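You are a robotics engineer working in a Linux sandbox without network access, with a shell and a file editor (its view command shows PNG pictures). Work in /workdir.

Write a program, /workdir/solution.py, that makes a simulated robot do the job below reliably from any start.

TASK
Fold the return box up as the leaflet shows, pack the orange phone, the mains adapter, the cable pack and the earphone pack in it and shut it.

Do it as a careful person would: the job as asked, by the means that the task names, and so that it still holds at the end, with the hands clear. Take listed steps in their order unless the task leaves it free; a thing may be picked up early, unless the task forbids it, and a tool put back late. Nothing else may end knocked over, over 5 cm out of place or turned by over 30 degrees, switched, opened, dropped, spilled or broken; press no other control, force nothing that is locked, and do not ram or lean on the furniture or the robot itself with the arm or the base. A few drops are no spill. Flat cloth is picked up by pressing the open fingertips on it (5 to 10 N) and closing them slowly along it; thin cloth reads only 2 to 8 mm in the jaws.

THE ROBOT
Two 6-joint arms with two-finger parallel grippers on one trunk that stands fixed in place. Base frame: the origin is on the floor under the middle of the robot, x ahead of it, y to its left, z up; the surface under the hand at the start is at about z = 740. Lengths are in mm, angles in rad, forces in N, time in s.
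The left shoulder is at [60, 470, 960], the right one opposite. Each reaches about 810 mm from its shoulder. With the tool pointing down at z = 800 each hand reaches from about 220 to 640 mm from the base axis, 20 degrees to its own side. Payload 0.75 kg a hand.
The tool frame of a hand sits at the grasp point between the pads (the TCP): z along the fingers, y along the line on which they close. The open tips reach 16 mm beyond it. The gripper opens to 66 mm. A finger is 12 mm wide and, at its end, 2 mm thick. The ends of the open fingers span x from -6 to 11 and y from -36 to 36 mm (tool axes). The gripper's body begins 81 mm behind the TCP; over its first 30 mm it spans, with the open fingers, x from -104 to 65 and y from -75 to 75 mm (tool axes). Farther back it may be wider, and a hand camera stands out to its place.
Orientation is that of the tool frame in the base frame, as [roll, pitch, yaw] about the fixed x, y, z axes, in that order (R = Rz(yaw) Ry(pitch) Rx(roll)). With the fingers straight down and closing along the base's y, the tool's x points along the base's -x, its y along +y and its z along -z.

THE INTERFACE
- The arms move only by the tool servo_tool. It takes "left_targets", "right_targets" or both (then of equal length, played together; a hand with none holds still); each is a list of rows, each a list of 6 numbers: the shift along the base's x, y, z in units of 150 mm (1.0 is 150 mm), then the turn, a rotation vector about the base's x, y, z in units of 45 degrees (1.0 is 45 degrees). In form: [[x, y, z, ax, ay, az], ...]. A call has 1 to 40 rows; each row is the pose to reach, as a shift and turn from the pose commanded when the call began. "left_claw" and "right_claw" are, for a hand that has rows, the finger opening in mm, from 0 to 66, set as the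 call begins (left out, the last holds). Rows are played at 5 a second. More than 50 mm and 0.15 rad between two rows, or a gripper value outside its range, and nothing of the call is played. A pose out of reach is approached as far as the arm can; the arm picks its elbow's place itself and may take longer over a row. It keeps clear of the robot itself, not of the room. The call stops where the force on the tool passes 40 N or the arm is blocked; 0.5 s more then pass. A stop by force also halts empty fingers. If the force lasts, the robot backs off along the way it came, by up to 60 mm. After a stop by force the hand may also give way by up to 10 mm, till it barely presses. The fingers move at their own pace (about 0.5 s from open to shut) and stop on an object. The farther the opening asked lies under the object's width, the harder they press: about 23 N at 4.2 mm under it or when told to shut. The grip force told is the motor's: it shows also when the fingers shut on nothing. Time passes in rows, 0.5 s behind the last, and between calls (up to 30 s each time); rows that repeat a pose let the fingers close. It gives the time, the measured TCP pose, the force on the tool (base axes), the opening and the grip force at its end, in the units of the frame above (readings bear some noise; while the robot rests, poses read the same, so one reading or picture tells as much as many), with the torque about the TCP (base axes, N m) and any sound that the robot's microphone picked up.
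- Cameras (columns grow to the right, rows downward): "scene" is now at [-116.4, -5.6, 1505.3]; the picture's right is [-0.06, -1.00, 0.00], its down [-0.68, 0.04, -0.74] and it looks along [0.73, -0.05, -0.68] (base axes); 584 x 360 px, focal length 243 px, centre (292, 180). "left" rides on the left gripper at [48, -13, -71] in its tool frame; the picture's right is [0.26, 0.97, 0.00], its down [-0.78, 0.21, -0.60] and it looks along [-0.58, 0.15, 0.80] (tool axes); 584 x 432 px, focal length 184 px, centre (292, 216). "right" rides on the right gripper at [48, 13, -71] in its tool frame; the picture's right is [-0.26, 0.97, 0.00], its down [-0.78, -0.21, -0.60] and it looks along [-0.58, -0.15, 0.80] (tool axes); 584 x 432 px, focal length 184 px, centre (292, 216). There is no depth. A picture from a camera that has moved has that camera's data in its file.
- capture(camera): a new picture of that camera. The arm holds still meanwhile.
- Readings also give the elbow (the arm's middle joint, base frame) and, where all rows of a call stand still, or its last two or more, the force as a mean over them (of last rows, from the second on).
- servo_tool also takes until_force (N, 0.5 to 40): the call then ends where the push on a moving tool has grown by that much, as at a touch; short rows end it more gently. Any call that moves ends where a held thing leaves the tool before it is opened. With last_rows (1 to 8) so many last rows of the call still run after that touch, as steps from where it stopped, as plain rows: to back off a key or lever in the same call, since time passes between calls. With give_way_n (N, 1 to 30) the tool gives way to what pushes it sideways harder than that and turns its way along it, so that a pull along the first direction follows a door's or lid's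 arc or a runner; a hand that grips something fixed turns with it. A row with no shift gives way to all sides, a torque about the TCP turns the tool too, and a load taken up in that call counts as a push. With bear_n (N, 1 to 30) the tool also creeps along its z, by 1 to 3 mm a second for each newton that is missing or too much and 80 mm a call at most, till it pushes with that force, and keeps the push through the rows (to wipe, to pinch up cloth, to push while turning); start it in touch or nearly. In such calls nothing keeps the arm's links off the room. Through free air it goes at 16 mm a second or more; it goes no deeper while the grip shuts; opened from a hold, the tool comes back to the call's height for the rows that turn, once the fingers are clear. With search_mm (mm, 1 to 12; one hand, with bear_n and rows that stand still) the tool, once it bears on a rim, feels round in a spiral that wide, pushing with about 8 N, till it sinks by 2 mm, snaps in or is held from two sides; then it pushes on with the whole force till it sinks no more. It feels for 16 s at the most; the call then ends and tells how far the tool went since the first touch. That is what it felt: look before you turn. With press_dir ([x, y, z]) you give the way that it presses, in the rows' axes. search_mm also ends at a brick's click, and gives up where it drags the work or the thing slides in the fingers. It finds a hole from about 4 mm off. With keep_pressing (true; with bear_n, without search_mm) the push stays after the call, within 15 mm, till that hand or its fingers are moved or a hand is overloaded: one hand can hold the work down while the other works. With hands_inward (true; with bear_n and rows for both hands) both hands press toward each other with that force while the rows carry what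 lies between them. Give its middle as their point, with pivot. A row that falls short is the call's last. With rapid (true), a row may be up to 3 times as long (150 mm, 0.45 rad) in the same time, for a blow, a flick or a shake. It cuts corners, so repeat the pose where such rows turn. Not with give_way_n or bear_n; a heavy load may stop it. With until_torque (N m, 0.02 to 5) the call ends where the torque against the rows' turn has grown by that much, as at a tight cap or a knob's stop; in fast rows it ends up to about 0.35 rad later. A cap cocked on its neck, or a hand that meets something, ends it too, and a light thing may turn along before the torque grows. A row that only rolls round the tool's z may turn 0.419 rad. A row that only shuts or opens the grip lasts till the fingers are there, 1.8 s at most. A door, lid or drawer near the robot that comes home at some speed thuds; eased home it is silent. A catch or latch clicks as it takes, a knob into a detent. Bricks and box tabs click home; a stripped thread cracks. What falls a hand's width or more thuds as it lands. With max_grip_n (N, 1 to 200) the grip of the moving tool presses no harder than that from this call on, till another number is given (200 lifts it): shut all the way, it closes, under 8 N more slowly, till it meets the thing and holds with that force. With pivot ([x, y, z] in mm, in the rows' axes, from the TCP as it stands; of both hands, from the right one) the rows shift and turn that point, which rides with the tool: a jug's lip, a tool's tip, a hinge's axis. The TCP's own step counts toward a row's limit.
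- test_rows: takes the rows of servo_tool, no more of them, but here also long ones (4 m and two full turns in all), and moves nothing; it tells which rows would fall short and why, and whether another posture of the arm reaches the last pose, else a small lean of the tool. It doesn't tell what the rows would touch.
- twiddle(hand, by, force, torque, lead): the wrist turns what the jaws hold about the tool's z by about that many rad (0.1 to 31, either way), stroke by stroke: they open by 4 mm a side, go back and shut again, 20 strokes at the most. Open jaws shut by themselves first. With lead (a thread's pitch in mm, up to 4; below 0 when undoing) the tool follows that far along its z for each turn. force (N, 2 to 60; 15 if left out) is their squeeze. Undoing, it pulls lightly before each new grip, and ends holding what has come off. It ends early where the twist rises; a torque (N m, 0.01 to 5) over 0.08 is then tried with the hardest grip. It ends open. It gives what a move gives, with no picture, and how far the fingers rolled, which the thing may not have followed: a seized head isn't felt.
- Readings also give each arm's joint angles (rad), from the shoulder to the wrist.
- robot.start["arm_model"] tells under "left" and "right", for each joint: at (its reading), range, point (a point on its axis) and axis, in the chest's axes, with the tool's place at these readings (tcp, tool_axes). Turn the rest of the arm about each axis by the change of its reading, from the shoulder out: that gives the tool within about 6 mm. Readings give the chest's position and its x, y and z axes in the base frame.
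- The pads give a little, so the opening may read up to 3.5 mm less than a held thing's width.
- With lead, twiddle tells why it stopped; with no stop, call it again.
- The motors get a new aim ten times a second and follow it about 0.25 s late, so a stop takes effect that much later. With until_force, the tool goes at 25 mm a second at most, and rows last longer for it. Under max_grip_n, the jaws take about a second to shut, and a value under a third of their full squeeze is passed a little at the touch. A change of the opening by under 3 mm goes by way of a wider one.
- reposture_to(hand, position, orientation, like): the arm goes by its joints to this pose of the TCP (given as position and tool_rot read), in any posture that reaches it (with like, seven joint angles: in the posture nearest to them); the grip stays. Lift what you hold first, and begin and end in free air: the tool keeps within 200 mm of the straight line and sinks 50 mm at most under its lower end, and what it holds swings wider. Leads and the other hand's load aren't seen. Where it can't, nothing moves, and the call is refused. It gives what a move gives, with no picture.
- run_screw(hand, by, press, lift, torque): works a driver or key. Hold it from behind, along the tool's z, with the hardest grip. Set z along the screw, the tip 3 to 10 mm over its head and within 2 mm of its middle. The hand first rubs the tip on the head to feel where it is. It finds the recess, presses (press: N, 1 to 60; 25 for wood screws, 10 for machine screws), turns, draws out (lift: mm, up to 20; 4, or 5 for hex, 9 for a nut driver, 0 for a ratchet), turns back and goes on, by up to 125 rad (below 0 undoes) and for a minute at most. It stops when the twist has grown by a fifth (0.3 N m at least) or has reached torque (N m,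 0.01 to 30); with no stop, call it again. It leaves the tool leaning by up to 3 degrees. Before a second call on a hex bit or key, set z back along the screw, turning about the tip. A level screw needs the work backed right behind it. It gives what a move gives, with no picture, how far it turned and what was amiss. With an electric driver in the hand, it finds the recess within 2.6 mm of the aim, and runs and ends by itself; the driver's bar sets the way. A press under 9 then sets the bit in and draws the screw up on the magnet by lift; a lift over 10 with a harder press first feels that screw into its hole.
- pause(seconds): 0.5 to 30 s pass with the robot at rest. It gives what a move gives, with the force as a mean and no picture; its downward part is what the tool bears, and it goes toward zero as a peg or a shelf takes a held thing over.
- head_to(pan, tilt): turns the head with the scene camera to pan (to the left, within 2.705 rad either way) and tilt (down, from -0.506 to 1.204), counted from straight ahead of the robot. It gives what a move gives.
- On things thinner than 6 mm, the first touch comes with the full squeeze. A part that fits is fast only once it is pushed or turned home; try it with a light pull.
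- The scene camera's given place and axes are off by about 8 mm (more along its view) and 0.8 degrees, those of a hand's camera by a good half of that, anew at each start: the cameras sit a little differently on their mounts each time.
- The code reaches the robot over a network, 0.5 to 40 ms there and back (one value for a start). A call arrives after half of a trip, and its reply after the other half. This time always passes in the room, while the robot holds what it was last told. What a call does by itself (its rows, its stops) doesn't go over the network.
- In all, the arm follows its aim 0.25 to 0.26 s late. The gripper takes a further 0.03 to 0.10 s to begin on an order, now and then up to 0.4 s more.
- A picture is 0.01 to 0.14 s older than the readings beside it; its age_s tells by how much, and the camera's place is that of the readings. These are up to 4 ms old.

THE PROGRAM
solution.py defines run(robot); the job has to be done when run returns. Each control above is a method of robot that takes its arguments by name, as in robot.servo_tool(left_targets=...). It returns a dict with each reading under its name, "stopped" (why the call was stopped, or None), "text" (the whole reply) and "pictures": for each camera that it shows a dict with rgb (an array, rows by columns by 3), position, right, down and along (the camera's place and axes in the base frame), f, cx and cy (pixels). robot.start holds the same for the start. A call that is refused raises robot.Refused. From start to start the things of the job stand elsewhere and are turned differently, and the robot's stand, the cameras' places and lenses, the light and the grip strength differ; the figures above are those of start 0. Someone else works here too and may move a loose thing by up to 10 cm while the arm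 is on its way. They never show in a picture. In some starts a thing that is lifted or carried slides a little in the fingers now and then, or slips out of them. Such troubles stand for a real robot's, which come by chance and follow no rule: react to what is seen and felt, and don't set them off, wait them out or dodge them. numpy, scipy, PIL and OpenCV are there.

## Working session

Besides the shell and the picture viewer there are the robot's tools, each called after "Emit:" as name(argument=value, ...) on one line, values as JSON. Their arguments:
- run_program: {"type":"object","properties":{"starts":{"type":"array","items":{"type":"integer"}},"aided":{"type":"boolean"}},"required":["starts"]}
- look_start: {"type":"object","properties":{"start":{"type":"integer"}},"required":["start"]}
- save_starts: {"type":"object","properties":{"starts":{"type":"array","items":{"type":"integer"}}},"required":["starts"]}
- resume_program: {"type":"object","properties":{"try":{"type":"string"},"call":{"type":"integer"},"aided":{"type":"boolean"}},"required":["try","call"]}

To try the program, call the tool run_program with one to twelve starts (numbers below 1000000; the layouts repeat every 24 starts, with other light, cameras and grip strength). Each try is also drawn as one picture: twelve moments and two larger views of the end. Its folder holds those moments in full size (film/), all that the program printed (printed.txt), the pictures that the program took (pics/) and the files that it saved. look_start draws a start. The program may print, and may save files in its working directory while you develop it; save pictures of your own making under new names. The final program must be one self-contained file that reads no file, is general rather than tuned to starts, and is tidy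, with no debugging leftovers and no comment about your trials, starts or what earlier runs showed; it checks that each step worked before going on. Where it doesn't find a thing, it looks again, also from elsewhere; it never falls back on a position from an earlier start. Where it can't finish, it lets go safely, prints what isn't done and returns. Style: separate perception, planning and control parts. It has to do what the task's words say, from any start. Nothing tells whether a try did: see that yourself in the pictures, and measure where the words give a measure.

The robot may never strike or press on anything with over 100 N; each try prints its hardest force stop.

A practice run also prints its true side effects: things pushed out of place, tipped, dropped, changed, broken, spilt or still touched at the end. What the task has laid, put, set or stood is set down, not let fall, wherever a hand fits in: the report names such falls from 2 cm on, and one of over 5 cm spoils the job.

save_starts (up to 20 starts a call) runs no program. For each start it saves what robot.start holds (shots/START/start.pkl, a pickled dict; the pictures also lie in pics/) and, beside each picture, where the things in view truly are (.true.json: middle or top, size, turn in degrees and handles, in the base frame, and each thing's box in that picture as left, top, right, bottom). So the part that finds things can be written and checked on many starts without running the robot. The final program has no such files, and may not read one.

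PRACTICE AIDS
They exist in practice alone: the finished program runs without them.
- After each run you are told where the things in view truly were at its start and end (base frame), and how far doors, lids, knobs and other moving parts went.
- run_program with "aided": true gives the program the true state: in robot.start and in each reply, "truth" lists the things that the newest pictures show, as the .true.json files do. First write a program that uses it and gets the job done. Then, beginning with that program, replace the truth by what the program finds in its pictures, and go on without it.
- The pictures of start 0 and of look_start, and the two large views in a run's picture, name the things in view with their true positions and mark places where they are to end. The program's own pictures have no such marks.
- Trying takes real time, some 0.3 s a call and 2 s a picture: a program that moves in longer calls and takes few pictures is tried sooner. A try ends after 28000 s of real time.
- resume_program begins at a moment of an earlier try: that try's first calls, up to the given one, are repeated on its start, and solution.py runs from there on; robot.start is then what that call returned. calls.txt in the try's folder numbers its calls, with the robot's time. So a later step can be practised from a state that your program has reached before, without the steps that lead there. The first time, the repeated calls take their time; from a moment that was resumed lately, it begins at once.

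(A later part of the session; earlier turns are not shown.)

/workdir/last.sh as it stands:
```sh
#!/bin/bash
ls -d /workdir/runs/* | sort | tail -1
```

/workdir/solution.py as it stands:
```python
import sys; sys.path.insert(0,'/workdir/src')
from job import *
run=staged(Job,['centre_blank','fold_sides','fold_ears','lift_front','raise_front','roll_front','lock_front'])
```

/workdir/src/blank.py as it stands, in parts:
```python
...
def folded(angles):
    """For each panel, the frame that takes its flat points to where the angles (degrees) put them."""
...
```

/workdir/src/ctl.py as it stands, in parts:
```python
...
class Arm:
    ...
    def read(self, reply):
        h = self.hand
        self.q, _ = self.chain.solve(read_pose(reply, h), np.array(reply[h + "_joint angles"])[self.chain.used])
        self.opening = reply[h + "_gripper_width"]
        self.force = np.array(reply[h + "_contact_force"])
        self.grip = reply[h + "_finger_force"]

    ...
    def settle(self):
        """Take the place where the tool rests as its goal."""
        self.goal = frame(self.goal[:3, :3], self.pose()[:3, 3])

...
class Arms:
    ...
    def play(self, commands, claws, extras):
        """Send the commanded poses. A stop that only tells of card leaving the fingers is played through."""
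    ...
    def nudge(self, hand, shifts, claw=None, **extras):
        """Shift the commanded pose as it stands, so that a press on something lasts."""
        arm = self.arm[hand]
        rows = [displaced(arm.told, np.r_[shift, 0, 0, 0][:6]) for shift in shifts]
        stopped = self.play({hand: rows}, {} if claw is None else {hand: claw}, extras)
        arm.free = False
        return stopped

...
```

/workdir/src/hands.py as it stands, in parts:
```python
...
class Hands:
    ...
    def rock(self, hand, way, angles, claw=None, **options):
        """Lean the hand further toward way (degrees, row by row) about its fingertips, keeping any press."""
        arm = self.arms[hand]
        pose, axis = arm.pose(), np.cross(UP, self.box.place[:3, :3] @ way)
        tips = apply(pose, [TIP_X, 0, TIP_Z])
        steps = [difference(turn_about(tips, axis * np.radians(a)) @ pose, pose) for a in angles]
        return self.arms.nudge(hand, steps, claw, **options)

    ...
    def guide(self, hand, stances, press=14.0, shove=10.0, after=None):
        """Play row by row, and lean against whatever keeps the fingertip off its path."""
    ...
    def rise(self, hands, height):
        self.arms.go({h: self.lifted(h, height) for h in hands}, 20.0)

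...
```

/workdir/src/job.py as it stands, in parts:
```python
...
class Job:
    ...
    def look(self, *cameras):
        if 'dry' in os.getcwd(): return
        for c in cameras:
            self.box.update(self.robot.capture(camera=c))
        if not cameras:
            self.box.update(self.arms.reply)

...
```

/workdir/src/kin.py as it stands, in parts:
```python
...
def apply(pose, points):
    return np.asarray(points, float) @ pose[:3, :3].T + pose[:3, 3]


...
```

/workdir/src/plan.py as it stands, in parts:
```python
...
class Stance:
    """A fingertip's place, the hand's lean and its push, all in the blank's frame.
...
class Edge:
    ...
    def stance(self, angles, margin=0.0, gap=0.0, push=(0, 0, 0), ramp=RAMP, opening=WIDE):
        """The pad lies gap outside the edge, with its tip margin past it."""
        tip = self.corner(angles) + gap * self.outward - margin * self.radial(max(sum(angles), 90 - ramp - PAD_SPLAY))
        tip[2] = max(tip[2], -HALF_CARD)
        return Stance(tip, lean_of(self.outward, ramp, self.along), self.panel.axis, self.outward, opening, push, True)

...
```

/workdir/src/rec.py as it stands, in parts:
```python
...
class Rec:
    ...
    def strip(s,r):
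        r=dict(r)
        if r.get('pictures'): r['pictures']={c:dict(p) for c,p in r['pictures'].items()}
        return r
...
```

```bash
cd /workdir; cat src/job.py src/devjob.py src/dev.py src/kin.py
```

```text
from devjob import *
from types import SimpleNamespace

HOME = np.array([405.0, 0.0])


SHOWN = {}
def changed(b):
    """Only what moved since the last line."""
    out = [f"[{b.place[0,3]:.0f} {b.place[1,3]:.0f} {b.yaw:.0f}]"] + ([f"t{b.tilt} z{b.z:.0f}"] if b.tilt else [])
    for n, v in b.angles.items():
        if abs(v - SHOWN.get(n, 0)) > 1.5: SHOWN[n] = v; out.append(f"{abbr(n)}{v:.0f}")
    return ' '.join(out)

class Job:
    def __init__(self, robot):
        self.robot = robot
        self.arms = Arms(robot)
        self.box = TrueBox()
        self.box.update(robot.start)
        self.hands = Hands(self.arms, self.box)
        for h in HANDS:
            self.arms[h].offsets = OFF0[h]
            self.arms[h].goal = self.arms[h].pose()
        self.front, self.back = HANDS if self.box.place[1, 1] < 0 else HANDS[::-1]

    def look(self, *cameras):
        if 'dry' in os.getcwd(): return
        for c in cameras:
            self.box.update(self.robot.capture(camera=c))
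        if not cameras:
            self.box.update(self.arms.reply)

    def rep(self, tag):
        import copy
        b = copy.deepcopy(self.box); b.update(self.arms.reply); r = self.arms.reply
        say(tag, *[f"{h[0]}{Hands.tip(SimpleNamespace(arms=self.arms,box=b,level=self.hands.level),h).round().astype(int)}F{(b.place[:3,:3].T @ self.arms[h].force).round().astype(int)}w{self.arms[h].opening:.0f}g{r[h+'_finger_force']:.0f}".replace('  ',' ').replace('  ',' ') for h in HANDS],
            (r['stopped'] or '')[:40], 'OOR' * ('out of reach' in r['text']), r.get('sound') or r.get('sounds') or '', changed(b))

    def wait(self, seconds):
        while seconds > 0:
            self.arms.reply = self.robot.pause(seconds=min(seconds, 30)); seconds -= 30
        for h in HANDS: self.arms[h].read(self.arms.reply)

    def centre_blank(self):
        for attempt in range(3):
            if np.linalg.norm(self.box.place[:2, 3] - HOME) < 8 and abs(self.box.yaw - 180) < 3: break
            self.drag(25 if attempt else 85)
        self.look('scene')

    def drag(self, height):
        hands, box = self.hands, self.box
        holds = {self.front: hold_stance(0, -90, (0, -15), 8), self.back: hold_stance(0, 160, (0, 15), 8)}
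        hands.land(holds, height); self.rep('landed')
        hands.play({h: [s.but(push=s.push / 2), s] for h, s in holds.items()})
        start = box.place
        turn = -np.arctan2(-start[1, 0], -start[0, 0])
        shift = np.r_[HOME - start[:2, 3], 0]
        count = int(max(np.linalg.norm(shift) + 200 * abs(turn), 1) / 6) + 1
        places = [frame(rot(UP * turn * k / count) @ start[:3, :3], start[:3, 3] + shift * k / count) for k in range(1, count + 1)]
        paths, push = {}, {}
        for h, s in holds.items():
            paths[h] = [displaced(s.pose(p, h)[0], np.r_[hands.level[h] * UP, 0, 0, 0]) for p in places]
            way = unit(paths[h][-1][:3, 3] - paths[h][0][:3, 3])
            push[h] = s.push + way * 7
        self.arms.follow(paths, push=push); self.rep('dragged')
        for h in HANDS: self.arms[h].settle()
        hands.rise(HANDS, 25); self.look(); self.rep('up')

    def steps(self, hand, rows, n, names, **kw):
        out = []
        for k in range(0, len(rows), n):
            self.hands.play({hand: rows[k:k + n]}, rest=0, **kw); self.look()
            t = self.hands.tip(hand)
            out.append('/'.join(f"{self.box.angles[x]:.0f}" for x in names) + f"@{t[0]:.0f},{t[1]:.0f},{t[2]:.0f}w{self.arms[hand].opening:.0f}g{self.arms[hand].grip:.0f}")
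        say('  ', *out)

    def prise(self, hand, edge, top, grip, height=85):
        hands, arm, rest = self.hands, self.arms[hand], [self.box.angles[n] for n in edge.names]
        flat = np.zeros(len(top))
        landed = hands.land({hand: edge.stance(flat, gap=5.0)}, height, depth=14)
        hands.nudge(hand, [-edge.outward * min(k, 8) for k in range(2, 18, 2)], 0, max_grip_n=grip)
        hands.nudge(hand, [-2 * UP, -4 * UP]); self.rep(f'shut {landed}')
        shift = (hands.tip(hand) - edge.corner(flat)) * [1, 1, 0]
        if 'dry' in os.getcwd(): shift, arm.opening = 0 * shift, 36
        rows = [s.but(shift) for s in edge.prise(flat, top, grip, arm.opening)]
        hands.stance[hand] = rows[0]
        self.steps(hand, rows, 4, edge.names)
        hands.nudge(hand, [np.zeros(3)] * 10); self.rep('waited')
        good = arm.grip > 1.5 and arm.opening > 1.5
        hands.nudge(hand, [np.zeros(3)] * 2, WIDE, max_grip_n=200); hands.stance[hand] = rows[-1].but(opening=WIDE)
        hands.go({hand: edge.stance(np.array(top) * 0.6, gap=14).but(15 * UP)}, 10); self.look(); self.rep(f'let go {good}')
        if 'dry' in os.getcwd(): self.box.angles.update(zip(edge.names, np.array(top) * .5))

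    def sweep(self, hand, edge, keys, ramp=RAMP, hold=4):
        hands, rest = self.hands, [self.box.angles[n] for n in edge.names]
        rows = edge.sweep([rest] + keys, ramp)
        hands.travel({hand: edge.stance(rest, 10, 8)}, 20, 6)
        hands.play({hand: [rows[0].but(edge.outward * 3, push=-2 * UP)] + rows}, rest=3); self.rep('top'); self.wait(hold); self.rep('held')
        back = int(0.45 * len(rows) * sum(keys[-1]) / (sum(keys[-1]) - sum(rest))) + 2
        hands.play({hand: [s.but(push=(0, 0, 0), opening=rows[-1].opening) for s in rows[::-1]][1:back]}, touch=[hand]); self.look(); self.rep('back')
        if 'dry' in os.getcwd(): self.box.angles.update(zip(edge.names, np.array(keys[-1]) * .6))

    def fold(self, hand, edge, lift, keys, ramp=RAMP, grip=10, hold=4):
        for attempt in range(5):
            if edge.corner([self.box.angles[n] for n in edge.names])[2] > 6: break
            if attempt == 4: raise RuntimeError('prise')
            self.prise(hand, edge, lift, grip, 25 if attempt else 85)
        self.sweep(hand, edge, keys, ramp, hold)

    def fold_sides(self):
        hands = self.hands
        hands.hold(self.back, hold_stance(-45, 22, (0, 38), 18))
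        self.fold(self.front, Edge(["near side"], 8 * EY, (0, -25)), [34], [[127]])
        hands.rise(HANDS, 70); self.look()
        hands.travel({self.back: hold_stance(-110, 60, (0, 44)).but(85 * UP)})
        hands.hold(self.front, hold_stance(40, 15, (0, -35), 18))
        self.fold(self.back, Edge(["far side"], 45 * EY, (0, 36)), [34], [[131]])
        hands.rise(HANDS, 70); self.look('scene')

    def fold_ears(self):
        hands = self.hands
        for end, hand, holder, sign, top in (("front", self.front, self.back, -1, 132), ("back", self.back, self.front, 1, 146)):
            hands.travel({hand: Stance((60, sign * 120, 90), (0, sign * 25), EY)})
            hands.hold(holder, hold_stance(0, -sign * 8, (0, -sign * 28), 16)); self.look()
            for side in SIDES:
                name = f"{side} {end} ear"
                rows = ear_swing(name, self.box.angles[f"{side} side"] + 4, top)
                hands.travel({hand: rows[0]})
                self.steps(hand, rows, 3, [name, f'{side} side'], touch=[hand]); self.rep('top'); self.wait(3)
                hands.play({hand: rows[-2:-9:-1]}, touch=[hand]); self.look()
            hands.rise(HANDS, 80); self.look('scene')

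    def lift_front(self):
        hands = self.hands
        hands.travel({self.front: Stance((0, -170, 90), (0, 0), EX)})
        hands.hold(self.back, hold_stance(0, 42, (0, 44)).but(opening=30)); self.look()
        hand, edge = self.front, Edge(FRONT, 0 * EY, (8, 0))
        for attempt in range(5):
            if edge.corner([self.box.angles[n] for n in edge.names])[2] > 3: break
            if attempt == 4: raise RuntimeError('prise')
            self.prise(hand, edge, [0, 25, 22], 9, 25 if attempt else 85)

    def raise_front(self):
        hands, hand, edge = self.hands, self.front, Edge(FRONT, 0 * EY, (8, 0))
        rows = plough(edge, 110, 78, 108)
        hands.land({hand: rows[0].but(push=(0, 0, 0))}, 25); self.rep('landed')
        self.steps(hand, rows, 4, FRONT, touch=[hand])
        hands.play({hand: rows[-1:]}, rest=15); self.rep('top')
        hands.play({hand: [s.but(push=(0, 0, 0)) for s in rows[:-12:-1]]}, touch=[hand]); self.look(); self.rep('back')
        hands.go({hand: hands.stance[hand].but(-25 * EY + 20 * UP)})
        if 'dry' in os.getcwd(): self.box.angles.update(zip(FRONT, (55, 15, 20)))

    def roll_front(self):
        hands, hand = self.hands, self.front
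        rows = roll_over([self.box.angles[n] for n in FRONT])
        hands.travel({hand: rows[0].but(-6 * EY + 6 * UP, push=(0, 0, 0))}, 80)
        out = []
        def after(err, extra):
            self.look(); t = hands.tip(hand); a = self.box.angles
            if t[2] < 78 and t[1] > -70: out.append('/'.join(f"{a[x]:.0f}" for x in FRONT) + f" e{max(a['near front ear'], a['far front ear']):.0f}s{a['far side']:.0f}@{t[1]:.0f},{t[2]:.0f}p{extra[1]:.0f},{extra[2]:.0f}g{self.arms[hand].grip:.0f};")
        hands.guide(hand, rows, after=after); say('  ', *out); self.rep('down')

    def lock_front(self):
        hands, hand = self.hands, self.front
        def tell(tag):
            self.look(); self.rep(tag); x = [x for x in self.arms.reply['text'].split('\n') if not re.match(r'(clock|left|right|chest|head|truth)', x)]
            if x: say(x)
        for s in pinch_wall():
            hands.play({hand: [s]}, touch=[hand]); tell('in')
        hands.nudge(hand, [(0, -1, 2), (0, -2, 4), (0, -3, 6), (0, -3, 6)], 0, max_grip_n=14); tell('shut')
        for k in range(3):
            hands.rock(hand, -EY, [2.5, 5]); tell('out')
        for k in range(5):
            hands.rock(hand, EY, [2.5, 5]); tell('in')
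        hands.play({hand: [Stance((0, -70.5, 17), (0, 0), EX, opening=24)]}, rest=2, touch=[hand], max_grip_n=200); tell('open')
        hands.rise([hand], 90); self.look('scene', hand)
from dev import *
from hands import *
import os,glob,time
NAMES={'front wall':'front wall','wall top':'wall top','inner wall':'inner wall','back wall':'back wall','lid':'lid','lid flap':'flap'}
for a,b in (('side','side'),('front ear','front ear'),('back ear','back ear'),('lid wing','wing')):
    NAMES['right '+a]='near '+b; NAMES['left '+a]='far '+b
def abbr(n): return ''.join(w[0] for w in n.split()).upper() if ' ' in n else n
class TrueBox:
    def __init__(s): s.angles={n:0. for n in PANELS if n!='base'}; s.place=None; s.items={}; s.seen=[]
    def update(s,r):
        T=truth(r); b=T.get('return box')
        for n,t in T.items():
            if 'size' in t and 'centre' in t and n!='return box': s.items[n]=t
        if not b: return
        flip=abs(b['yaw'])<90
        def nm(n):
            n=NAMES[n]
            return n.replace('near','@').replace('far','near').replace('@','far') if flip else n
        parts={nm(n[11:]):t for n,t in T.items() if 'now' in t and n[11:] in NAMES}; s.seen=list(parts)
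        for n,t in parts.items(): s.angles[n]=t['now']
        F=folded(s.angles); yaw=np.radians(b['yaw']); M=np.diag([-1. if flip else 1,1,1])
        P=[np.zeros(3)]+[apply(F[PANELS[n].parent],PANELS[n].hinge) for n in parts if PANELS[n].parent in list(parts)+['base'] and 'ear' not in n and 'wing' not in n]
        Q=[b['centre']]+[t['pivot'] for n,t in parts.items() if PANELS[n].parent in list(parts)+['base'] and 'ear' not in n and 'wing' not in n]
        P=(np.array(P)@M)[:,:2]; Q=np.array(Q)[:,:2]; p,q=P-P.mean(0),Q-Q.mean(0)
        yaw=np.arctan2((p[:,0]*q[:,1]-p[:,1]*q[:,0]).sum()+3000*np.sin(yaw),(p*q).sum()+3000*np.cos(yaw)); R=rot([0,0,yaw])
        s.place=frame(R@M,[*(Q.mean(0)-R[:2,:2]@P.mean(0)),741.5]); s.yaw=np.degrees(yaw)%360; s.tilt=b['tilt']; s.z=b['centre'][2]
    def __str__(s): return f"[{s.place[0,3]:.0f} {s.place[1,3]:.0f} {s.yaw:.1f}"+(f" t{s.tilt} z{s.z:.0f}" if s.tilt else '')+"] "+' '.join(f'{abbr(n)}{v:.0f}'+('' if n in s.seen else '?') for n,v in s.angles.items() if abs(v)>.6)
def staged(Job,stages):
    def run(robot):
        rec=Rec(robot); first=0; base=0
        if os.path.exists('/workdir/from.txt'):
            r,name=open('/workdir/from.txt').read().split()
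            job,base=pickle.load(open(glob.glob('/workdir/runs/'+r+'*')[0]+f'/{name}.snap','rb')); job.__class__=Job; job.robot=job.arms.robot=rec; job.hands.__dict__={**Hands(job.arms,job.box).__dict__,**job.hands.__dict__}; first=stages.index(name)+1
        else: job=Job(rec)
        try:
            for name in stages[first:]:
                getattr(job,name)(); say('==',name,'call',base+rec.n,'clock',job.arms.reply['clock'],'out',job.box)
                job.robot=job.arms.robot=None; pickle.dump((job,base+rec.n),open(f'{name}.snap','wb')); job.robot=job.arms.robot=rec
        except Exception:
            import traceback; say(traceback.format_exc(-4)); job.rep('failed')
        finally: rec.save()
    return run
from ctl import *
from rec import Rec
import pickle
np.set_printoptions(precision=1,suppress=True,linewidth=200)
DOWN=np.diag([-1.,1,-1])
TIP=frame(None,[2,0,16])
def az(h,p): return np.arctan2(p[1]-(470 if h=='left' else -470),p[0]-60)
def tool(p,heading,tilt,roll=0,tip=(2,0,16)):
    R=rot([0,0,heading])@rot([0,-np.radians(tilt),0])@rot([0,0,np.radians(roll)])@DOWN
    return frame(R,np.array(p,float)-R@np.array(tip,float))
def wrap(main):
    def run(robot):
        robot=Rec(robot)
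        try: main(robot)
        finally: robot.save()
    return run
OFF0={'left':np.radians([-0.44,0.2,-0.4,0.69,1.08,-1.54]),'right':np.radians([-0.09,0.66,-0.8,-1.08,1.4,-2.02])}
import builtins
def say(*a):
    with open('out.txt','a') as f: builtins.print(*a,file=f)
SHORT={'right front ear':'RFE','left front ear':'LFE','right back ear':'RBE','left back ear':'LBE','right side':'RS','left side':'LS','front wall':'FW','wall top':'WT','inner wall':'IW','back wall':'BW','lid':'LID','lid flap':'FLAP','right lid wing':'RW','left lid wing':'LW'}
def truth(r): return {t['name']:t for t in r.get('truth',[])}
def angles(r): return {SHORT[n[11:]]:t['now'] for n,t in truth(r).items() if 'now' in t and n[11:] in SHORT}
def boxpose(r):
    b=truth(r)['return box']; return frame(rot([0,0,np.radians(b['yaw'])]),[*b['centre'][:2],741.5])
def state(r):
    b=truth(r).get('return box',{}); return f"box {b.get('centre')} {b.get('yaw')} t{b.get('tilt')} ".replace('.0','')+' '.join(f'{k}{v:.0f}' for k,v in sorted(angles(r).items()) if abs(v)>.5)
def wedge(p,heading,tilt,roll,w=66):
    T=tool(p,heading,tilt,roll); s=-1 if T[2,1]>0 else 1
    return tool(p,heading,tilt,roll,(4,s*(w/2+1),16))
def arc(B,piv,out,a,r): 
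    a=np.radians(a); return apply(B,np.array([*piv,0])+r*(np.cos(a)*np.array([*out,0])+np.sin(a)*UP))
import numpy as np
from scipy.spatial.transform import Rotation

HANDS = ("left", "right")
UP = np.array([0.0, 0.0, 1.0])


def unit(v):
    v = np.asarray(v, float)
    return v / np.linalg.norm(v)


def skew(v):
    return np.array([[0, -v[2], v[1]], [v[2], 0, -v[0]], [-v[1], v[0], 0]], float)


def rot(vec):
    """Rotation matrix of a rotation vector."""
    angle = float(np.sqrt(vec[0] ** 2 + vec[1] ** 2 + vec[2] ** 2))
    if angle < 1e-12:
        return np.eye(3)
    k = skew(np.asarray(vec, float) / angle)
    return np.eye(3) + np.sin(angle) * k + (1 - np.cos(angle)) * k @ k


def rotvec(matrix):
    return Rotation.from_matrix(matrix).as_rotvec()


def frame(axes=None, origin=(0, 0, 0)):
    out = np.eye(4)
    if axes is not None:
        out[:3, :3] = axes
    out[:3, 3] = origin
    return out


def inverse(pose):
    return frame(pose[:3, :3].T, -pose[:3, :3].T @ pose[:3, 3])


def apply(pose, points):
    return np.asarray(points, float) @ pose[:3, :3].T + pose[:3, 3]


def turn_about(point, vec):
    axes = rot(vec)
    return frame(axes, np.asarray(point, float) - axes @ point)


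def difference(goal, pose):
    """Shift and turn (base axes) that lead from pose to goal."""
    return np.r_[goal[:3, 3] - pose[:3, 3], rotvec(goal[:3, :3] @ pose[:3, :3].T)]


def displaced(pose, step):
    return frame(rot(step[3:]) @ pose[:3, :3], pose[:3, 3] + step[:3])


def read_pose(reply, hand):
    axes = Rotation.from_euler("xyz", reply[hand + "_tool_rot"]).as_matrix()
    return frame(axes, reply[hand + "_position"])


class Chain:
    """Kinematics of one arm, built from the arm model that the robot tells."""

    def __init__(self, start, hand):
        model = start["arm_model"][hand]
        chest = frame(np.array(start["chest axes"]).T, start["chest position"])
        self.used = [i for i, (lo, hi) in enumerate(model["range"]) if hi > lo]
        self.zero = np.array(model["at"])[self.used]
        self.limits = np.array(model["range"])[self.used]
        self.points = apply(chest, np.array(model["point"])[self.used])
        self.axes = np.array([unit(chest[:3, :3] @ model["axis"][i]) for i in self.used])
        tool = Rotation.from_matrix(np.array(model["tool_axes"]).T).as_matrix()
        self.tool = chest @ frame(tool, model["tcp"])

    def forward(self, q, links=None):
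        """Tool pose and Jacobian (mm and rad for each rad of the joints)."""
        pose, points, axes = np.eye(4), [], []
        for point, axis, angle in zip(self.points, self.axes, q - self.zero):
            points.append(apply(pose, point))
            axes.append(pose[:3, :3] @ axis)
            pose = pose @ turn_about(point, axis * angle)
        pose = pose @ self.tool
        points, axes = np.array(points), np.array(axes)
        if links is not None:
            links.extend([points, axes])
        return pose, np.vstack([np.cross(axes, pose[:3, 3] - points).T, axes.T])

    def solve(self, goal, q):
        """Joint angles for a tool pose, near q, and what is left of the error in mm."""
        q = np.array(q, float)
        scale = np.array([1, 1, 1, 200, 200, 200.0])
        for _ in range(40):
            pose, jac = self.forward(q)
            error = difference(goal, pose) * scale
            if np.linalg.norm(error) < 0.02:
                break
            jac = jac * scale[:, None]
            step = np.linalg.solve(jac.T @ jac + 20 * np.eye(6), jac.T @ error)
            step *= min(1.0, 0.4 / np.abs(step).max())
            q = np.clip(q + step, self.limits[:, 0], self.limits[:, 1])
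        return q, float(np.linalg.norm(error))
```

```bash
cd /workdir; ls runs | tail -5; ls $(./last.sh) $(./last.sh)/pics $(./last.sh)/film; cat $(./last.sh)/out.txt; cat show.py; cat src/clash.py; cat dry.py
```

```text
050_start0
051_start0
052_start0
053_start0
054_start0
/workdir/runs/054_start0:
calls.txt
film
film.png
log.pkl
out.txt
printed.txt
solution.py

/workdir/runs/054_start0/film:
00_348s.png
01_348s.png
02_367s.png
03_367s.png
04_367s.png
05_367s.png
06_387s.png
07_387s.png
08_387s.png
09_387s.png
10_391s.png
11_391s.png
in l[ 0 -68 40]F[ 8 -9 7]w28g0 r[-2 41 1]F[ 2 0 21]w30g0    [385 -1 178] FW88 WT92 IW22 NS89 NFE91 NBE79 FS89 FFE91 FBE81
in l[ -1 -64 36]F[ 9 -8 9]w29g1 r[-2 41 1]F[ 1 -2 22]w30g0    [385 -1 178] FW91 WT98 IW24 NFE93 FFE93
in l[ -2 -61 30]F[ 8 -10 9]w29g0 r[-2 41 1]F[ 2 0 22]w30g0    [385 -1 178] IW34
in l[ -1 -62 21]F[ 9 -9 6]w29g3 r[-2 41 1]F[ 1 -1 22]w30g0    [385 -1 178] IW48 NFE90 FFE90
in l[ 1 -65 17]F[ 11 -13 8]w23g4 r[-1 41 1]F[-2 -5 22]w30g0    [386 -1 178] FW89 IW61
shut l[ 1 -66 17]F[-9 13 6]w22g13 r[-2 41 1]F[-2 -3 22]w30g0    [386 -1 178]
out l[ 1 -65 16]F[-11 15 3]w21g12 r[-2 41 1]F[-2 -4 23]w30g0    [386 -1 178] IW63
out l[ 1 -65 16]F[-11 13 3]w20g12 r[-2 41 1]F[-1 -5 23]w30g0    [386 -1 178]
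out l[ 1 -65 15]F[-9 12 4]w20g14 r[-2 41 1]F[-2 -4 23]w30g0    [386 -1 178]
in l[ 1 -65 16]F[ 8 -5 -2]w20g13 r[-2 41 1]F[-1 -5 21]w30g0    [385 -0 178] WT96
in l[ 1 -65 17]F[ 7 -6 -2]w20g14 r[-2 41 1]F[ 0 -6 22]w30g0    [385 -0 178]
in l[ 1 -66 17]F[0 1 3]w21g14 r[-1 41 2]F[-2 -5 21]w29g0    [385 0 179]
in l[ 1 -66 18]F[ 6 -7 0]w22g14 r[-1 42 2]F[-1 -5 22]w29g0    [385 0 179] FW90 WT89 IW71
in l[ 2 -67 20]F[ 11 -14 4]w25g15 r[-2 41 2]F[ 0 -4 22]w30g0    [385 0 178]
open l[ 1 -68 22]F[-5 7 0]w14g21 r[-2 41 2]F[-1 -4 23]w30g0    [385 -0 178] FW89 WT78 IW91
STOP stopped in row 5 (left hand): the force on the tool passed its limit at 40 N (the readings are from after the stop); the commanded pose is now the measured one
Traceback (most recent call last):
  File "/workdir/src/hands.py", line 86, in rise
    self.arms.go({h: self.lifted(h, height) for h in hands}, 20.0)
    ~~~~~~~~~~~~^^^^^^^^^^^^^^^^^^^^^^^^^^^^^^^^^^^^^^^^^^^^^^^^^^
  File "/workdir/src/ctl.py", line 208, in go
    return self.follow({h: line(self.arm[h].goal, g, speed) for h, g in goals.items()}, **options)
           ~~~~~~~~~~~^^^^^^^^^^^^^^^^^^^^^^^^^^^^^^^^^^^^^^^^^^^^^^^^^^^^^^^^^^^^^^^^^^^^^^^^^^^^
  File "/workdir/src/ctl.py", line 148, in follow
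    stopped = self.play(commands, claws or {}, extras)
  File "/workdir/src/ctl.py", line 193, in play
    raise Stopped(stopped)
ctl.Stopped: stopped in row 5 (left hand): the force on the tool passed its limit at 40 N (the readings are from after the stop); the commanded pose is now the measured one

failed l[ 1 -67 46]F[-1 1 -2]w12g17 r[-1 40 7]F[1 1 3]w30g0 stopped in row 5 (left hand): the force    [379 4 183] t9 z753 WT71 IW103 BW9
import sys,pickle,os,glob; sys.path.insert(0,'/workdir/src')
from plot import *
# show.py run cols scale idx...   (scene pictures are cropped and doubled)
if os.path.exists('/workdir/v/a.png'): os.remove('/workdir/v/a.png')
run=sorted(glob.glob('/workdir/runs/*'))[-1] if sys.argv[1]=='-' else glob.glob('/workdir/runs/'+sys.argv[1]+'*')[0]
log=pickle.load(open(run+'/log.pkl','rb')); caps=[(a['camera'],r['pictures'][a['camera']]['rgb'][...,::-1]) for n,a,r in log if n=='capture']
sc=float(sys.argv[3]); ims=[]
for i in ([int(x) for x in sys.argv[4:]] or range(len(caps))):
    c,im=caps[i]
    if c=='scene': im=cv2.resize(im[100:316,150:442],(584,432),interpolation=cv2.INTER_CUBIC)
    im=(255*(im/255.)**0.8).astype('uint8')
    im=cv2.resize(im,None,fx=sc,fy=sc,interpolation=cv2.INTER_AREA if sc<1 else cv2.INTER_CUBIC); cv2.putText(im,f'{i} {c}',(5,18),0,.6,(0,255,255),2); ims.append(im)
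grid(ims,int(sys.argv[2]))
from plan import *
import cv2
def boxpts(x,y,z,n=12):
    g=[np.linspace(a,b,max(2,int(abs(b-a)/n)+1)) for a,b in (x,y,z)]
    return np.array(np.meshgrid(*g)).reshape(3,-1).T
BODY=np.r_[boxpts((-40,25),(-75,75),(-111,-81)),boxpts((-104,-40),(-30,30),(-155,-100)),boxpts((25,66),(-35,35),(-108,-72)),boxpts((-30,30),(-35,35),(-200,-111))]
def fingers(w,top=16):
    P=[]
    for z in np.arange(top,-75,-4):
        t=np.interp(z,[-70,-40,-20,-5,16],[29,22.5,14,8,2]); x0=np.interp(z,[-62,-40,16],[-32,-23,-1]); x1=np.interp(z,[-62,-40,16],[30,19,9]); g=(16-z)*.078
        for s in(1,-1):
            for y in(g,max(t,g+2)): P+=[(x,s*(w/2+y),z) for x in np.linspace(x0,x1,4)]
    return np.array(P)
def panel_gap(pts,angles):
    best=(1e9,'')
    for n,F in folded(angles).items():
        p=apply(inverse(F),pts); poly=PANELS[n].outline.astype('f4'); lo,hi=poly.min(0),poly.max(0)
        d=np.linalg.norm(np.c_[np.maximum(np.maximum(lo-p[:,:2],p[:,:2]-hi),0),p[:,2]],axis=1).min()-1.5
        best=min(best,(round(d),n))
    return best
def hand_gap(T1,w1,T2,w2):
    from scipy.spatial import cKDTree
    return cKDTree(apply(T1,np.r_[BODY,fingers(w1)])).query(apply(T2,np.r_[BODY,fingers(w2)]))[0].min()
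import sys,pickle,runpy,os,json; sys.path.insert(0,'/workdir/src')
from kin import *; import ctl, traceback
from clash import hand_gap
np.set_printoptions(precision=2,suppress=True,linewidth=200)
class Fake:
    class Refused(Exception): pass
    def __init__(s,start):
        s.start=start; s.r=dict(start); s.arm={h:ctl.Arm(start,h) for h in HANDS}; s.n=0
        s.cmd={h:s.arm[h].told for h in HANDS}; s.q={h:s.arm[h].q for h in HANDS}; s.lo={h:[] for h in HANDS}
    def servo_tool(s,**k):
        s.n+=1; r=dict(s.r); r['stopped']=None
        n=len(k.get('left_targets',k.get('right_targets'))); gaps=[]
        for i in sorted(set(list(range(0,n,3))+[n-1])):
            T=[displaced(s.cmd[h],np.array(k[h+'_targets'][i])*ctl.ROW_UNITS) if h+'_targets' in k else s.cmd[h] for h in HANDS]
            w=[k.get(h+'_claw',r[h+'_gripper_width']) for h in HANDS]
            if np.linalg.norm(T[0][:3,3]-T[1][:3,3])<300: gaps.append(hand_gap(T[0],w[0],T[1],w[1]))
        if gaps and min(gaps)<30: print(f'call {s.n} gap {min(gaps):.0f}',[f.name for f in traceback.extract_stack() if 'job.py' in f.filename][1:])
        for h in HANDS:
            if h+'_targets' not in k: continue
            c0=s.cmd[h]; a=s.arm[h]; rows=k[h+'_targets']; assert 1<=len(rows)<=40
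            for row in rows:
                s.cmd[h]=displaced(c0,np.array(row)*ctl.ROW_UNITS); s.q[h],_=a.chain.solve(s.cmd[h],s.q[h]); s.lo[h].append(s.q[h])
            q=s.q[h]+a.weight_torques(s.q[h])[0]*np.array([0,2.9,1.5,10,10,0])*1e-3
            P=a.chain.forward(q)[0]; r[h+'_position']=list(P[:3,3]); r[h+'_tool_rot']=list(Rotation.from_matrix(P[:3,:3]).as_euler('xyz')); r[h+'_joint angles']=list(np.insert(q,2,0))
            if h+'_claw' in k: r[h+'_gripper_width']=k[h+'_claw']
        s.r=r; return r
    def capture(s,camera): return s.r
    def pause(s,seconds): return s.r
    def head_to(s,**k): return s.r
if __name__=='__main__':
    n=sys.argv[1]; st=pickle.load(open(f'/workdir/shots/{n}/start.pkl','rb')) if n.isdigit() else pickle.load(open(n,'rb'))[0][2]
    if n.isdigit(): st['truth']=json.load(open(f'/workdir/shots/{n}/pics/000_scene.true.json'))['things']
    os.makedirs('/tmp/dry',exist_ok=True); os.chdir('/tmp/dry'); open('out.txt','w'); f=Fake(st)
    if os.path.exists('/workdir/from.txt'):
        import glob, job; r,name=open('/workdir/from.txt').read().split(); j,base=pickle.load(open(glob.glob('/workdir/runs/'+r+'*')[0]+f'/{name}.snap','rb')); print('resume at call',base)
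        f.r=dict(j.arms.reply)
        for h in HANDS: f.cmd[h]=j.arms[h].told; f.q[h]=j.arms[h].q
    try: runpy.run_path('/workdir/solution.py')['run'](f)
    finally:
        for h in HANDS:
            if f.lo[h]: Q=np.array(f.lo[h]); print(h,'min',Q.min(0),'max',Q.max(0),'last',Q[-1],'minabs q4',np.abs(Q[:,4]).min().round(2))
        print(f.n,'calls')ls: cannot access '/workdir/runs/054_start0/pics': No such file or directory
```

View /workdir/start0/pics/000_scene.png

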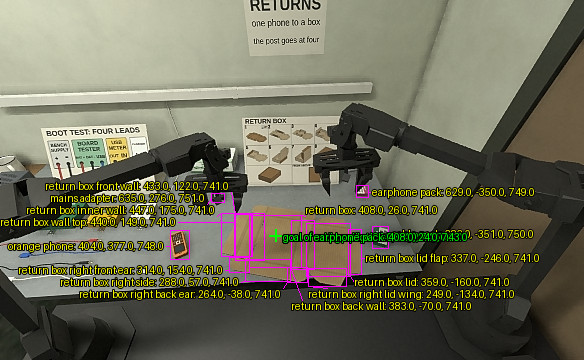

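```bash
cd /workdir; python - <<'E'
s=open('src/job.py').read()
i=s.index('    def lock_front(self):')
s=s[:i]+'''    def tab(self):
        a = self.box.angles
        t = apply(folded(a)['inner wall'], [0, -179.5, 0])
        return '/'.join(f"{a[x]:.0f}" for x in FRONT) + f" T{t[1]:.1f},{t[2]:.1f}"

    def sounds(self):
        x = [x for x in self.arms.reply['text'].split('\\n') if not re.match(r'(clock|left|right|chest|head|truth)', x) and x.strip()]
        if x: say(x)

    def lock_front(self):
        hands, hand = self.hands, self.front
        def after(err, extra):
            self.look(); t = hands.tip(hand)
            say(self.tab(), f"@{t[1]:.0f},{t[2]:.0f} p{extra[1]:.0f},{extra[2]:.0f} g{self.arms[hand].grip:.0f} x{self.box.place[1,3]:.0f}"); self.sounds()
        way = [(-56, 35, 8), (-53, 30, 2), (-50, 24, -3), (-49, 18, -5), (-49, 14, -5), (-52, 15, -5), (-55, 17, -5), (-58, 19, -5), (-61, 21, -5), (-64, 23, -5), (-66, 24, -5), (-67, 24, -5),
               (-67, 21, -5), (-67, 18, -5), (-66, 15, -5), (-66, 12, -5), (-65, 9, -5), (-63, 9, -5), (-60, 12, -5), (-55, 15, -5)]
        hands.guide(hand, [Stance((0, y, z), (0, -lean), EX, EY, 34) for y, z, lean in way], after=after)
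        self.look(hand)
'''
open('src/job.py','w').write(s)
E
python dry.py 0; cat /tmp/dry/out.txt | tail -3
```

```text
resume at call 265
call 3 gap 28 ['lock_front']
call 4 gap 23 ['lock_front']
call 5 gap 22 ['lock_front']
call 6 gap 28 ['lock_front']
call 7 gap 29 ['lock_front']
call 20 gap 28 ['lock_front']
left min [ 0.8  0.7  1.2 -0.1  0.9  0.8] max [0.9 0.9 1.4 0.1 1.2 0.9] last [ 0.9  0.8  1.2 -0.1  1.1  0.9] minabs q4 0.9
right min [ 0.7  0.8  1.8  1.4  0.5 -2. ] max [ 0.7  0.8  1.8  1.4  0.5 -2. ] last [ 0.7  0.8  1.8  1.4  0.5 -2. ] minabs q4 0.48
20 calls
78/86/24 T-28.2,41.9 @-61,9 p-1,4 g2 x-1
78/86/24 T-28.2,41.9 @-56,12 p-1,4 g2 x-1
== lock_front call 285 clock 369.4 out [385 -1 178.1] FW78 WT86 IW24 NS90 NFE89 NBE79 FS90 FFE89 FBE81
```

Emit:
resume_program(try="053_start0", call=265, aided=true)

```text
start 0: the program ran to its end; ended at 386 s after 21 calls; force stops 0; side effects: rb box is still touched; rb box inner is still touched; picture: runs/055_start0/film.png
truly, at the start (base frame, mm): return box middle [408.0, 26.0, 741.0], turned 165.0 degrees; orange phone middle [404.0, 377.0, 748.0], turned 114.0 degrees; return box inside top [408.0, 24.0, 743.0], turned 165.0 degrees; mains adapter middle [635.0, 276.0, 751.0], turned 11.0 degrees; cable pack middle [383.0, -351.0, 750.0], turned -24.0 degrees; earphone pack middle [629.0, -350.0, 749.0], turned 174.0 degrees; return box right front ear middle [314.0, 154.0, 741.0], turned to -0.0 degrees (shut 90.0, open 0.0); return box right side middle [288.0, 57.0, 741.0], turned to 0.0 degrees (shut 90.0, open 0.0); return box front wall middle [433.0, 122.0, 741.0], turned to -0.0 degrees (shut 90.0, open 0.0); return box wall top middle [440.0, 149.0, 741.0], turned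 to -0.0 degrees (shut 90.0, open 0.0); return box inner wall middle [447.0, 175.0, 741.0], turned to -0.0 degrees (shut 90.0, open 0.0); return box lid middle [359.0, -160.0, 741.0], turned to -0.0 degrees (shut 90.0, open 0.0); return box right lid wing middle [249.0, -134.0, 741.0], turned to 0.0 degrees (shut 90.0, open 0.0); return box lid flap middle [337.0, -246.0, 741.0], turned to 0.0 degrees (shut 90.0, open 0.0); return box right back ear middle [264.0, -38.0, 741.0], turned to 0.0 degrees (shut 90.0, open 0.0); return box back wall middle [383.0, -70.0, 741.0], turned to -0.0 degrees (shut 90.0, open 0.0)
truly, at the end (base frame, mm): return box middle [385.0, 0.0, 741.0], turned 179.0 degrees; orange phone middle [404.0, 377.0, 748.0], turned 114.0 degrees; return box inside top [385.0, -2.0, 743.0], turned 179.0 degrees; mains adapter middle [635.0, 276.0, 751.0], turned 11.0 degrees; cable pack middle [383.0, -351.0, 750.0], turned -24.0 degrees; earphone pack middle [629.0, -350.0, 749.0], turned 174.0 degrees; return box wall top middle [387.0, 72.0, 790.0], turned to 96.5 degrees (shut 90.0, open 0.0); return box front wall middle [387.0, 75.0, 766.0], turned to 88.7 degrees (shut 90.0, open 0.0); return box inner wall middle [386.0, 59.0, 767.0], turned to 62.8 degrees (shut 90.0, open 0.0); return box back wall middle [383.0, -99.0, 741.0], turned to 0.2 degrees (shut 90.0, open 0.0); return box left back ear middle [455.0, -76.0, 766.0], turned to 81.4 degrees (shut 90.0, open 0.0); return box right back ear middle [311.0, -74.0, 766.0], turned to 78.8 degrees (shut 90.0, open 0.0); return box left side middle [484.0, -2.0, 766.0], turned to 90.0 degrees (shut 90.0, open 0.0); return box right side middle [286.0, 2.0, 766.0], turned to 90.0 degrees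 (shut 90.0, open 0.0); return box lid middle [380.0, -192.0, 742.0], turned to -0.2 degrees (shut 90.0, open 0.0); return box right lid wing middle [267.0, -192.0, 742.0], turned to 0.2 degrees (shut 90.0, open 0.0)
truly, parts that move: return box right front ear turns from 90 (shut) to 0 (open) degrees: -0 at the start, -0 to -0 on the way, -0 at the end; return box right side turns from 90 (shut) to 0 (open) degrees: 0 at the start, 0 to 90 on the way, 90 at the end; return box front wall turns from 90 (shut) to 0 (open) degrees: -0 at the start, -0 to 88.7 on the way, 88.7 at the end; return box wall top turns from 90 (shut) to 0 (open) degrees: -0 at the start, -0 to 97.6 on the way, 96.5 at the end; return box inner wall turns from 90 (shut) to 0 (open) degrees: -0 at the start, -0 to 62.8 on the way, 62.8 at the end; return box lid turns from 90 (shut) to 0 (open) degrees: -0 at the start, -0.2 to -0 on the way, -0.2 at the end; return box right lid wing turns from 90 (shut) to 0 (open) degrees: 0 at the start, 0 to 0.2 on the way, 0.2 at the end; return box lid flap turns from 90 (shut) to 0 (open) degrees: 0 at the start, 0 to 0 on the way, 0 at the end
```

```bash
cd /workdir; cat $(./last.sh)/out.txt
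```

```text
86/90/23 T-23.6,33.5 @-55,43 p2,-7 g0 x-1
88/97/27 T-26.5,22.2 @-50,37 p3,-12 g1 x-1
88/98/42 T-35.0,11.8 @-47,25 p2,-12 g2 x-1
88/98/52 T-41.9,6.4 @-47,15 p1,-10 g2 x-1
89/98/57 T-45.7,4.2 @-48,10 p1,-7 g1 x-1
89/97/58 T-46.1,4.0 @-49,12 p-1,-4 g2 x-1
89/97/58 T-46.5,3.9 @-52,17 p-1,-4 g2 x-1
89/97/62 T-49.4,2.5 @-55,19 p-2,-4 g3 x-1
89/97/62 T-49.4,2.5 @-57,22 p-3,-4 g3 x-1
89/97/62 T-49.4,2.5 @-58,25 p-5,-4 g5 x-1
89/97/62 T-49.4,2.5 @-59,26 p-6,-4 g7 x-1
89/97/62 T-49.4,2.5 @-59,26 p-8,-5 g8 x-0
89/97/63 T-49.5,2.5 @-59,26 p-9,-9 g9 x0
89/96/63 T-49.5,2.5 @-59,26 p-10,-14 g9 x0
89/96/63 T-49.5,2.5 @-59,26 p-10,-13 g9 x0
89/96/63 T-49.6,2.5 @-59,26 p-10,-12 g8 x0
89/96/63 T-49.6,2.5 @-59,25 p-10,-11 g6 x0
89/96/63 T-49.6,2.5 @-59,25 p-10,-10 g6 x0
89/96/63 T-49.6,2.5 @-59,25 p-10,-10 g6 x0
89/96/63 T-49.6,2.5 @-58,23 p-8,-11 g5 x0
== lock_front call 286 clock 385.7 out [385 0 178.6] FW89 WT96 IW63 NS90 NFE89? NBE79 FS90 FFE90 FBE81
```

```bash
cd /workdir; python - <<'E'
s=open('src/job.py').read()
i=s.index('    def lock_front(self):')
s=s[:i]+'''    def lock_front(self):
        hands, hand = self.hands, self.front
        def after(err=0, extra=np.zeros(3)):
            self.look(); t = hands.tip(hand)
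            say(self.tab(), f"@{t[1]:.0f},{t[2]:.0f} p{extra[1]:.0f},{extra[2]:.0f} w{self.arms[hand].opening:.1f} g{self.arms[hand].grip:.0f} x{self.box.place[1,3]:.0f} t{self.box.tilt}"); self.sounds()
        way = [(-56, 35, 8), (-53, 30, 2), (-50, 24, -3), (-48, 18, -3), (-46, 12, -3), (-44, 7, -3), (-43, 3, -3), (-43, 2, -3)]
        hands.guide(hand, [Stance((0, y, z), (0, -lean), EX, EY, 42) for y, z, lean in way], after=after)
        hands.play({hand: [Stance((0, -66, 3), (0, 3), EX, opening=42)]}, touch=[hand]); after()
        hands.nudge(hand, [(0, -1, 0), (0, -2, 0), (0, -3, 0), (0, -4, 0)], 0); after()
        hands.nudge(hand, [(0, 0, 0)] * 5); after()
        for way in (-EY, -EY, EY, EY, EY, -EY):
            hands.rock(hand, way, [2.5, 5, 5]); after()
        hands.nudge(hand, [(0, 0, 0)] * 3, 30); after()
        hands.stance[hand] = Stance((0, -70, 3), (0, 0), EX, opening=30)
        self.look(hand)
'''
open('src/job.py','w').write(s)
E
```

```text
(no output)
```

Emit:
resume_program(try="053_start0", call=265, aided=true)

```text
start 0: the program ran to its end; ended at 388 s after 19 calls; force stops 0; side effects: rb box is still touched; picture: runs/056_start0/film.png
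truly, at the start (base frame, mm): return box middle [408.0, 26.0, 741.0], turned 165.0 degrees; orange phone middle [404.0, 377.0, 748.0], turned 114.0 degrees; return box inside top [408.0, 24.0, 743.0], turned 165.0 degrees; mains adapter middle [635.0, 276.0, 751.0], turned 11.0 degrees; cable pack middle [383.0, -351.0, 750.0], turned -24.0 degrees; earphone pack middle [629.0, -350.0, 749.0], turned 174.0 degrees; return box right front ear middle [314.0, 154.0, 741.0], turned to -0.0 degrees (shut 90.0, open 0.0); return box right side middle [288.0, 57.0, 741.0], turned to 0.0 degrees (shut 90.0, open 0.0); return box front wall middle [433.0, 122.0, 741.0], turned to -0.0 degrees (shut 90.0, open 0.0); return box wall top middle [440.0, 149.0, 741.0], turned to -0.0 degrees (shut 90.0, open 0.0); return box inner wall middle [447.0, 175.0, 741.0], turned to -0.0 degrees (shut 90.0, open 0.0); return box lid middle [359.0, -160.0, 741.0], turned to -0.0 degrees (shut 90.0, open 0.0); return box right lid wing middle [249.0, -134.0, 741.0], turned to 0.0 degrees (shut 90.0, open 0.0); return box lid flap middle [337.0, -246.0, 741.0], turned to 0.0 degrees (shut 90.0, open 0.0); return box right back ear middle [264.0, -38.0, 741.0], turned to 0.0 degrees (shut 90.0, open 0.0); return box back wall middle [383.0, -70.0, 741.0], turned to -0.0 degrees (shut 90.0, open 0.0)
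truly, at the end (base frame, mm): return box middle [387.0, -2.0, 741.0], turned 178.0 degrees; orange phone middle [404.0, 377.0, 748.0], turned 114.0 degrees; return box inside top [387.0, -4.0, 743.0], turned 178.0 degrees; mains adapter middle [635.0, 276.0, 751.0], turned 11.0 degrees; cable pack middle [383.0, -351.0, 750.0], turned -24.0 degrees; earphone pack middle [629.0, -350.0, 749.0], turned 174.0 degrees; return box front wall middle [390.0, 72.0, 766.0], turned to 89.6 degrees (shut 90.0, open 0.0); return box inner wall middle [389.0, 65.0, 768.0], turned to 104.4 degrees (shut 90.0, open 0.0); return box wall top middle [389.0, 69.0, 791.0], turned to 74.5 degrees (shut 90.0, open 0.0); return box back wall middle [383.0, -101.0, 741.0], turned to 0.1 degrees (shut 90.0, open 0.0); return box left back ear middle [456.0, -79.0, 767.0], turned to 81.4 degrees (shut 90.0, open 0.0); return box right back ear middle [311.0, -75.0, 767.0], turned to 78.8 degrees (shut 90.0, open 0.0); return box left side middle [486.0, -6.0, 766.0], turned to 88.5 degrees (shut 90.0, open 0.0); return box right side middle [287.0, 2.0, 766.0], turned to 88.5 degrees (shut 90.0, open 0.0); return box lid middle [379.0, -194.0, 742.0], turned to -0.1 degrees (shut 90.0, open 0.0); return box right lid wing middle [266.0, -193.0, 742.0], turned to 0.2 degrees (shut 90.0, open 0.0)
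truly, parts that move: return box right front ear turns from 90 (shut) to 0 (open) degrees: -0 at the start, -0 to -0 on the way, -0 at the end; return box right side turns from 90 (shut) to 0 (open) degrees: 0 at the start, 0 to 90.3 on the way, 88.5 at the end; return box front wall turns from 90 (shut) to 0 (open) degrees: -0 at the start, -0 to 90.4 on the way, 89.6 at the end; return box wall top turns from 90 (shut) to 0 (open) degrees: -0 at the start, -0 to 98 on the way, 74.5 at the end; return box inner wall turns from 90 (shut) to 0 (open) degrees: -0 at the start, -0 to 110.2 on the way, 104.4 at the end; return box lid turns from 90 (shut) to 0 (open) degrees: -0 at the start, -0.2 to -0 on the way, -0.1 at the end; return box right lid wing turns from 90 (shut) to 0 (open) degrees: 0 at the start, 0 to 0.2 on the way, 0.2 at the end; return box lid flap turns from 90 (shut) to 0 (open) degrees: 0 at the start, 0 to 0 on the way, 0 at the end
```

```bash
cd /workdir; cat $(./last.sh)/out.txt
```

```text
87/92/22 T-23.2,31.6 @-55,43 p2,-7 w41.6 g0 x-1 t0
90/98/26 T-25.8,21.3 @-51,37 p3,-12 w41.6 g1 x-1 t0
90/98/41 T-34.6,10.9 @-47,25 p2,-12 w42.2 g2 x-1 t0
90/98/52 T-42.7,5.2 @-48,15 p1,-10 w41.9 g1 x-1 t0
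90/98/56 T-45.1,3.9 @-47,9 p1,-7 w41.9 g1 x-1 t0
90/98/56 T-44.6,4.2 @-45,6 p1,-6 w41.9 g1 x-1 t0
89/97/55 T-43.6,5.0 @-44,1 p0,-4 w41.9 g1 x-1 t0
89/97/55 T-43.4,5.1 @-43,-0 p-0,-2 w41.9 g1 x-1 t0
88/96/53 T-42.2,6.3 @-64,2 p0,0 w42.6 g2 x-1 t0
90/70/110 T-67.5,1.8 @-71,3 p0,0 w8.6 g23 x-2 t0
90/70/110 T-67.5,1.8 @-71,3 p0,0 w8.6 g23 x-2 t0
90/70/110 T-67.5,1.9 @-70,3 p0,0 w8.3 g23 x-2 t0
90/70/110 T-67.5,1.9 @-70,3 p0,0 w9.6 g23 x-2 t0
90/70/110 T-67.5,1.9 @-70,11 p0,0 w9.3 g23 x-2 t3
90/71/109 T-67.6,1.8 @-71,13 p0,0 w8.6 g23 x-2 t4
90/72/108 T-67.5,1.6 @-71,14 p0,0 w8.6 g24 x-2 t4
90/73/107 T-67.5,1.5 @-71,4 p0,0 w8.6 g23 x-2 t0
90/74/104 T-66.3,1.4 @-71,4 p0,0 w30.4 g0 x-2 t0
== lock_front call 284 clock 388.2 out [387 -2 177.8] FW90 WT74 IW104 NS88 NFE89? NBE79 FS88 FFE90 FBE81
```

```bash
cd /workdir; python - <<'E'
s=open('src/job.py').read()
i=s.index("        hands.nudge(hand, [(0, 0, 0)] * 5); after()")
s=s[:i]+'''        hands.nudge(hand, [(0, 0, -1), (0, 0, -2), (0, 0, -3), (0, 0, -4)], 0, max_grip_n=3); after()
        hands.nudge(hand, [(0, 0, 0)] * 5); after()
        centre = hands.tip(hand) * [1, 1, 0]
        hands.nudge(hand, [(0, 0, 0)] * 3, 24, max_grip_n=200); after()
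        over = Stance(centre, (0, 0), EX, opening=24); hands.stance[hand] = over; self.arms[hand].settle()
        hands.play({hand: [over.but(z * UP) for z in (10, 25, 45, 65)]}); after()
        over = over.but(3.5 * EY, opening=0)
        hands.play({hand: [over.but(z * UP) for z in (65, 62, 59, 56)]}); after()
        for p in (4, 8, 12, 16, 20, 24):
            hands.play({hand: [over.but(51 * UP, push=-p * UP)]}); after(0, self.arms[hand].force)
        hands.rise([hand], 90); after()
        self.look(hand)
'''
open('src/job.py','w').write(s)
E
```

```text
(no output)
```

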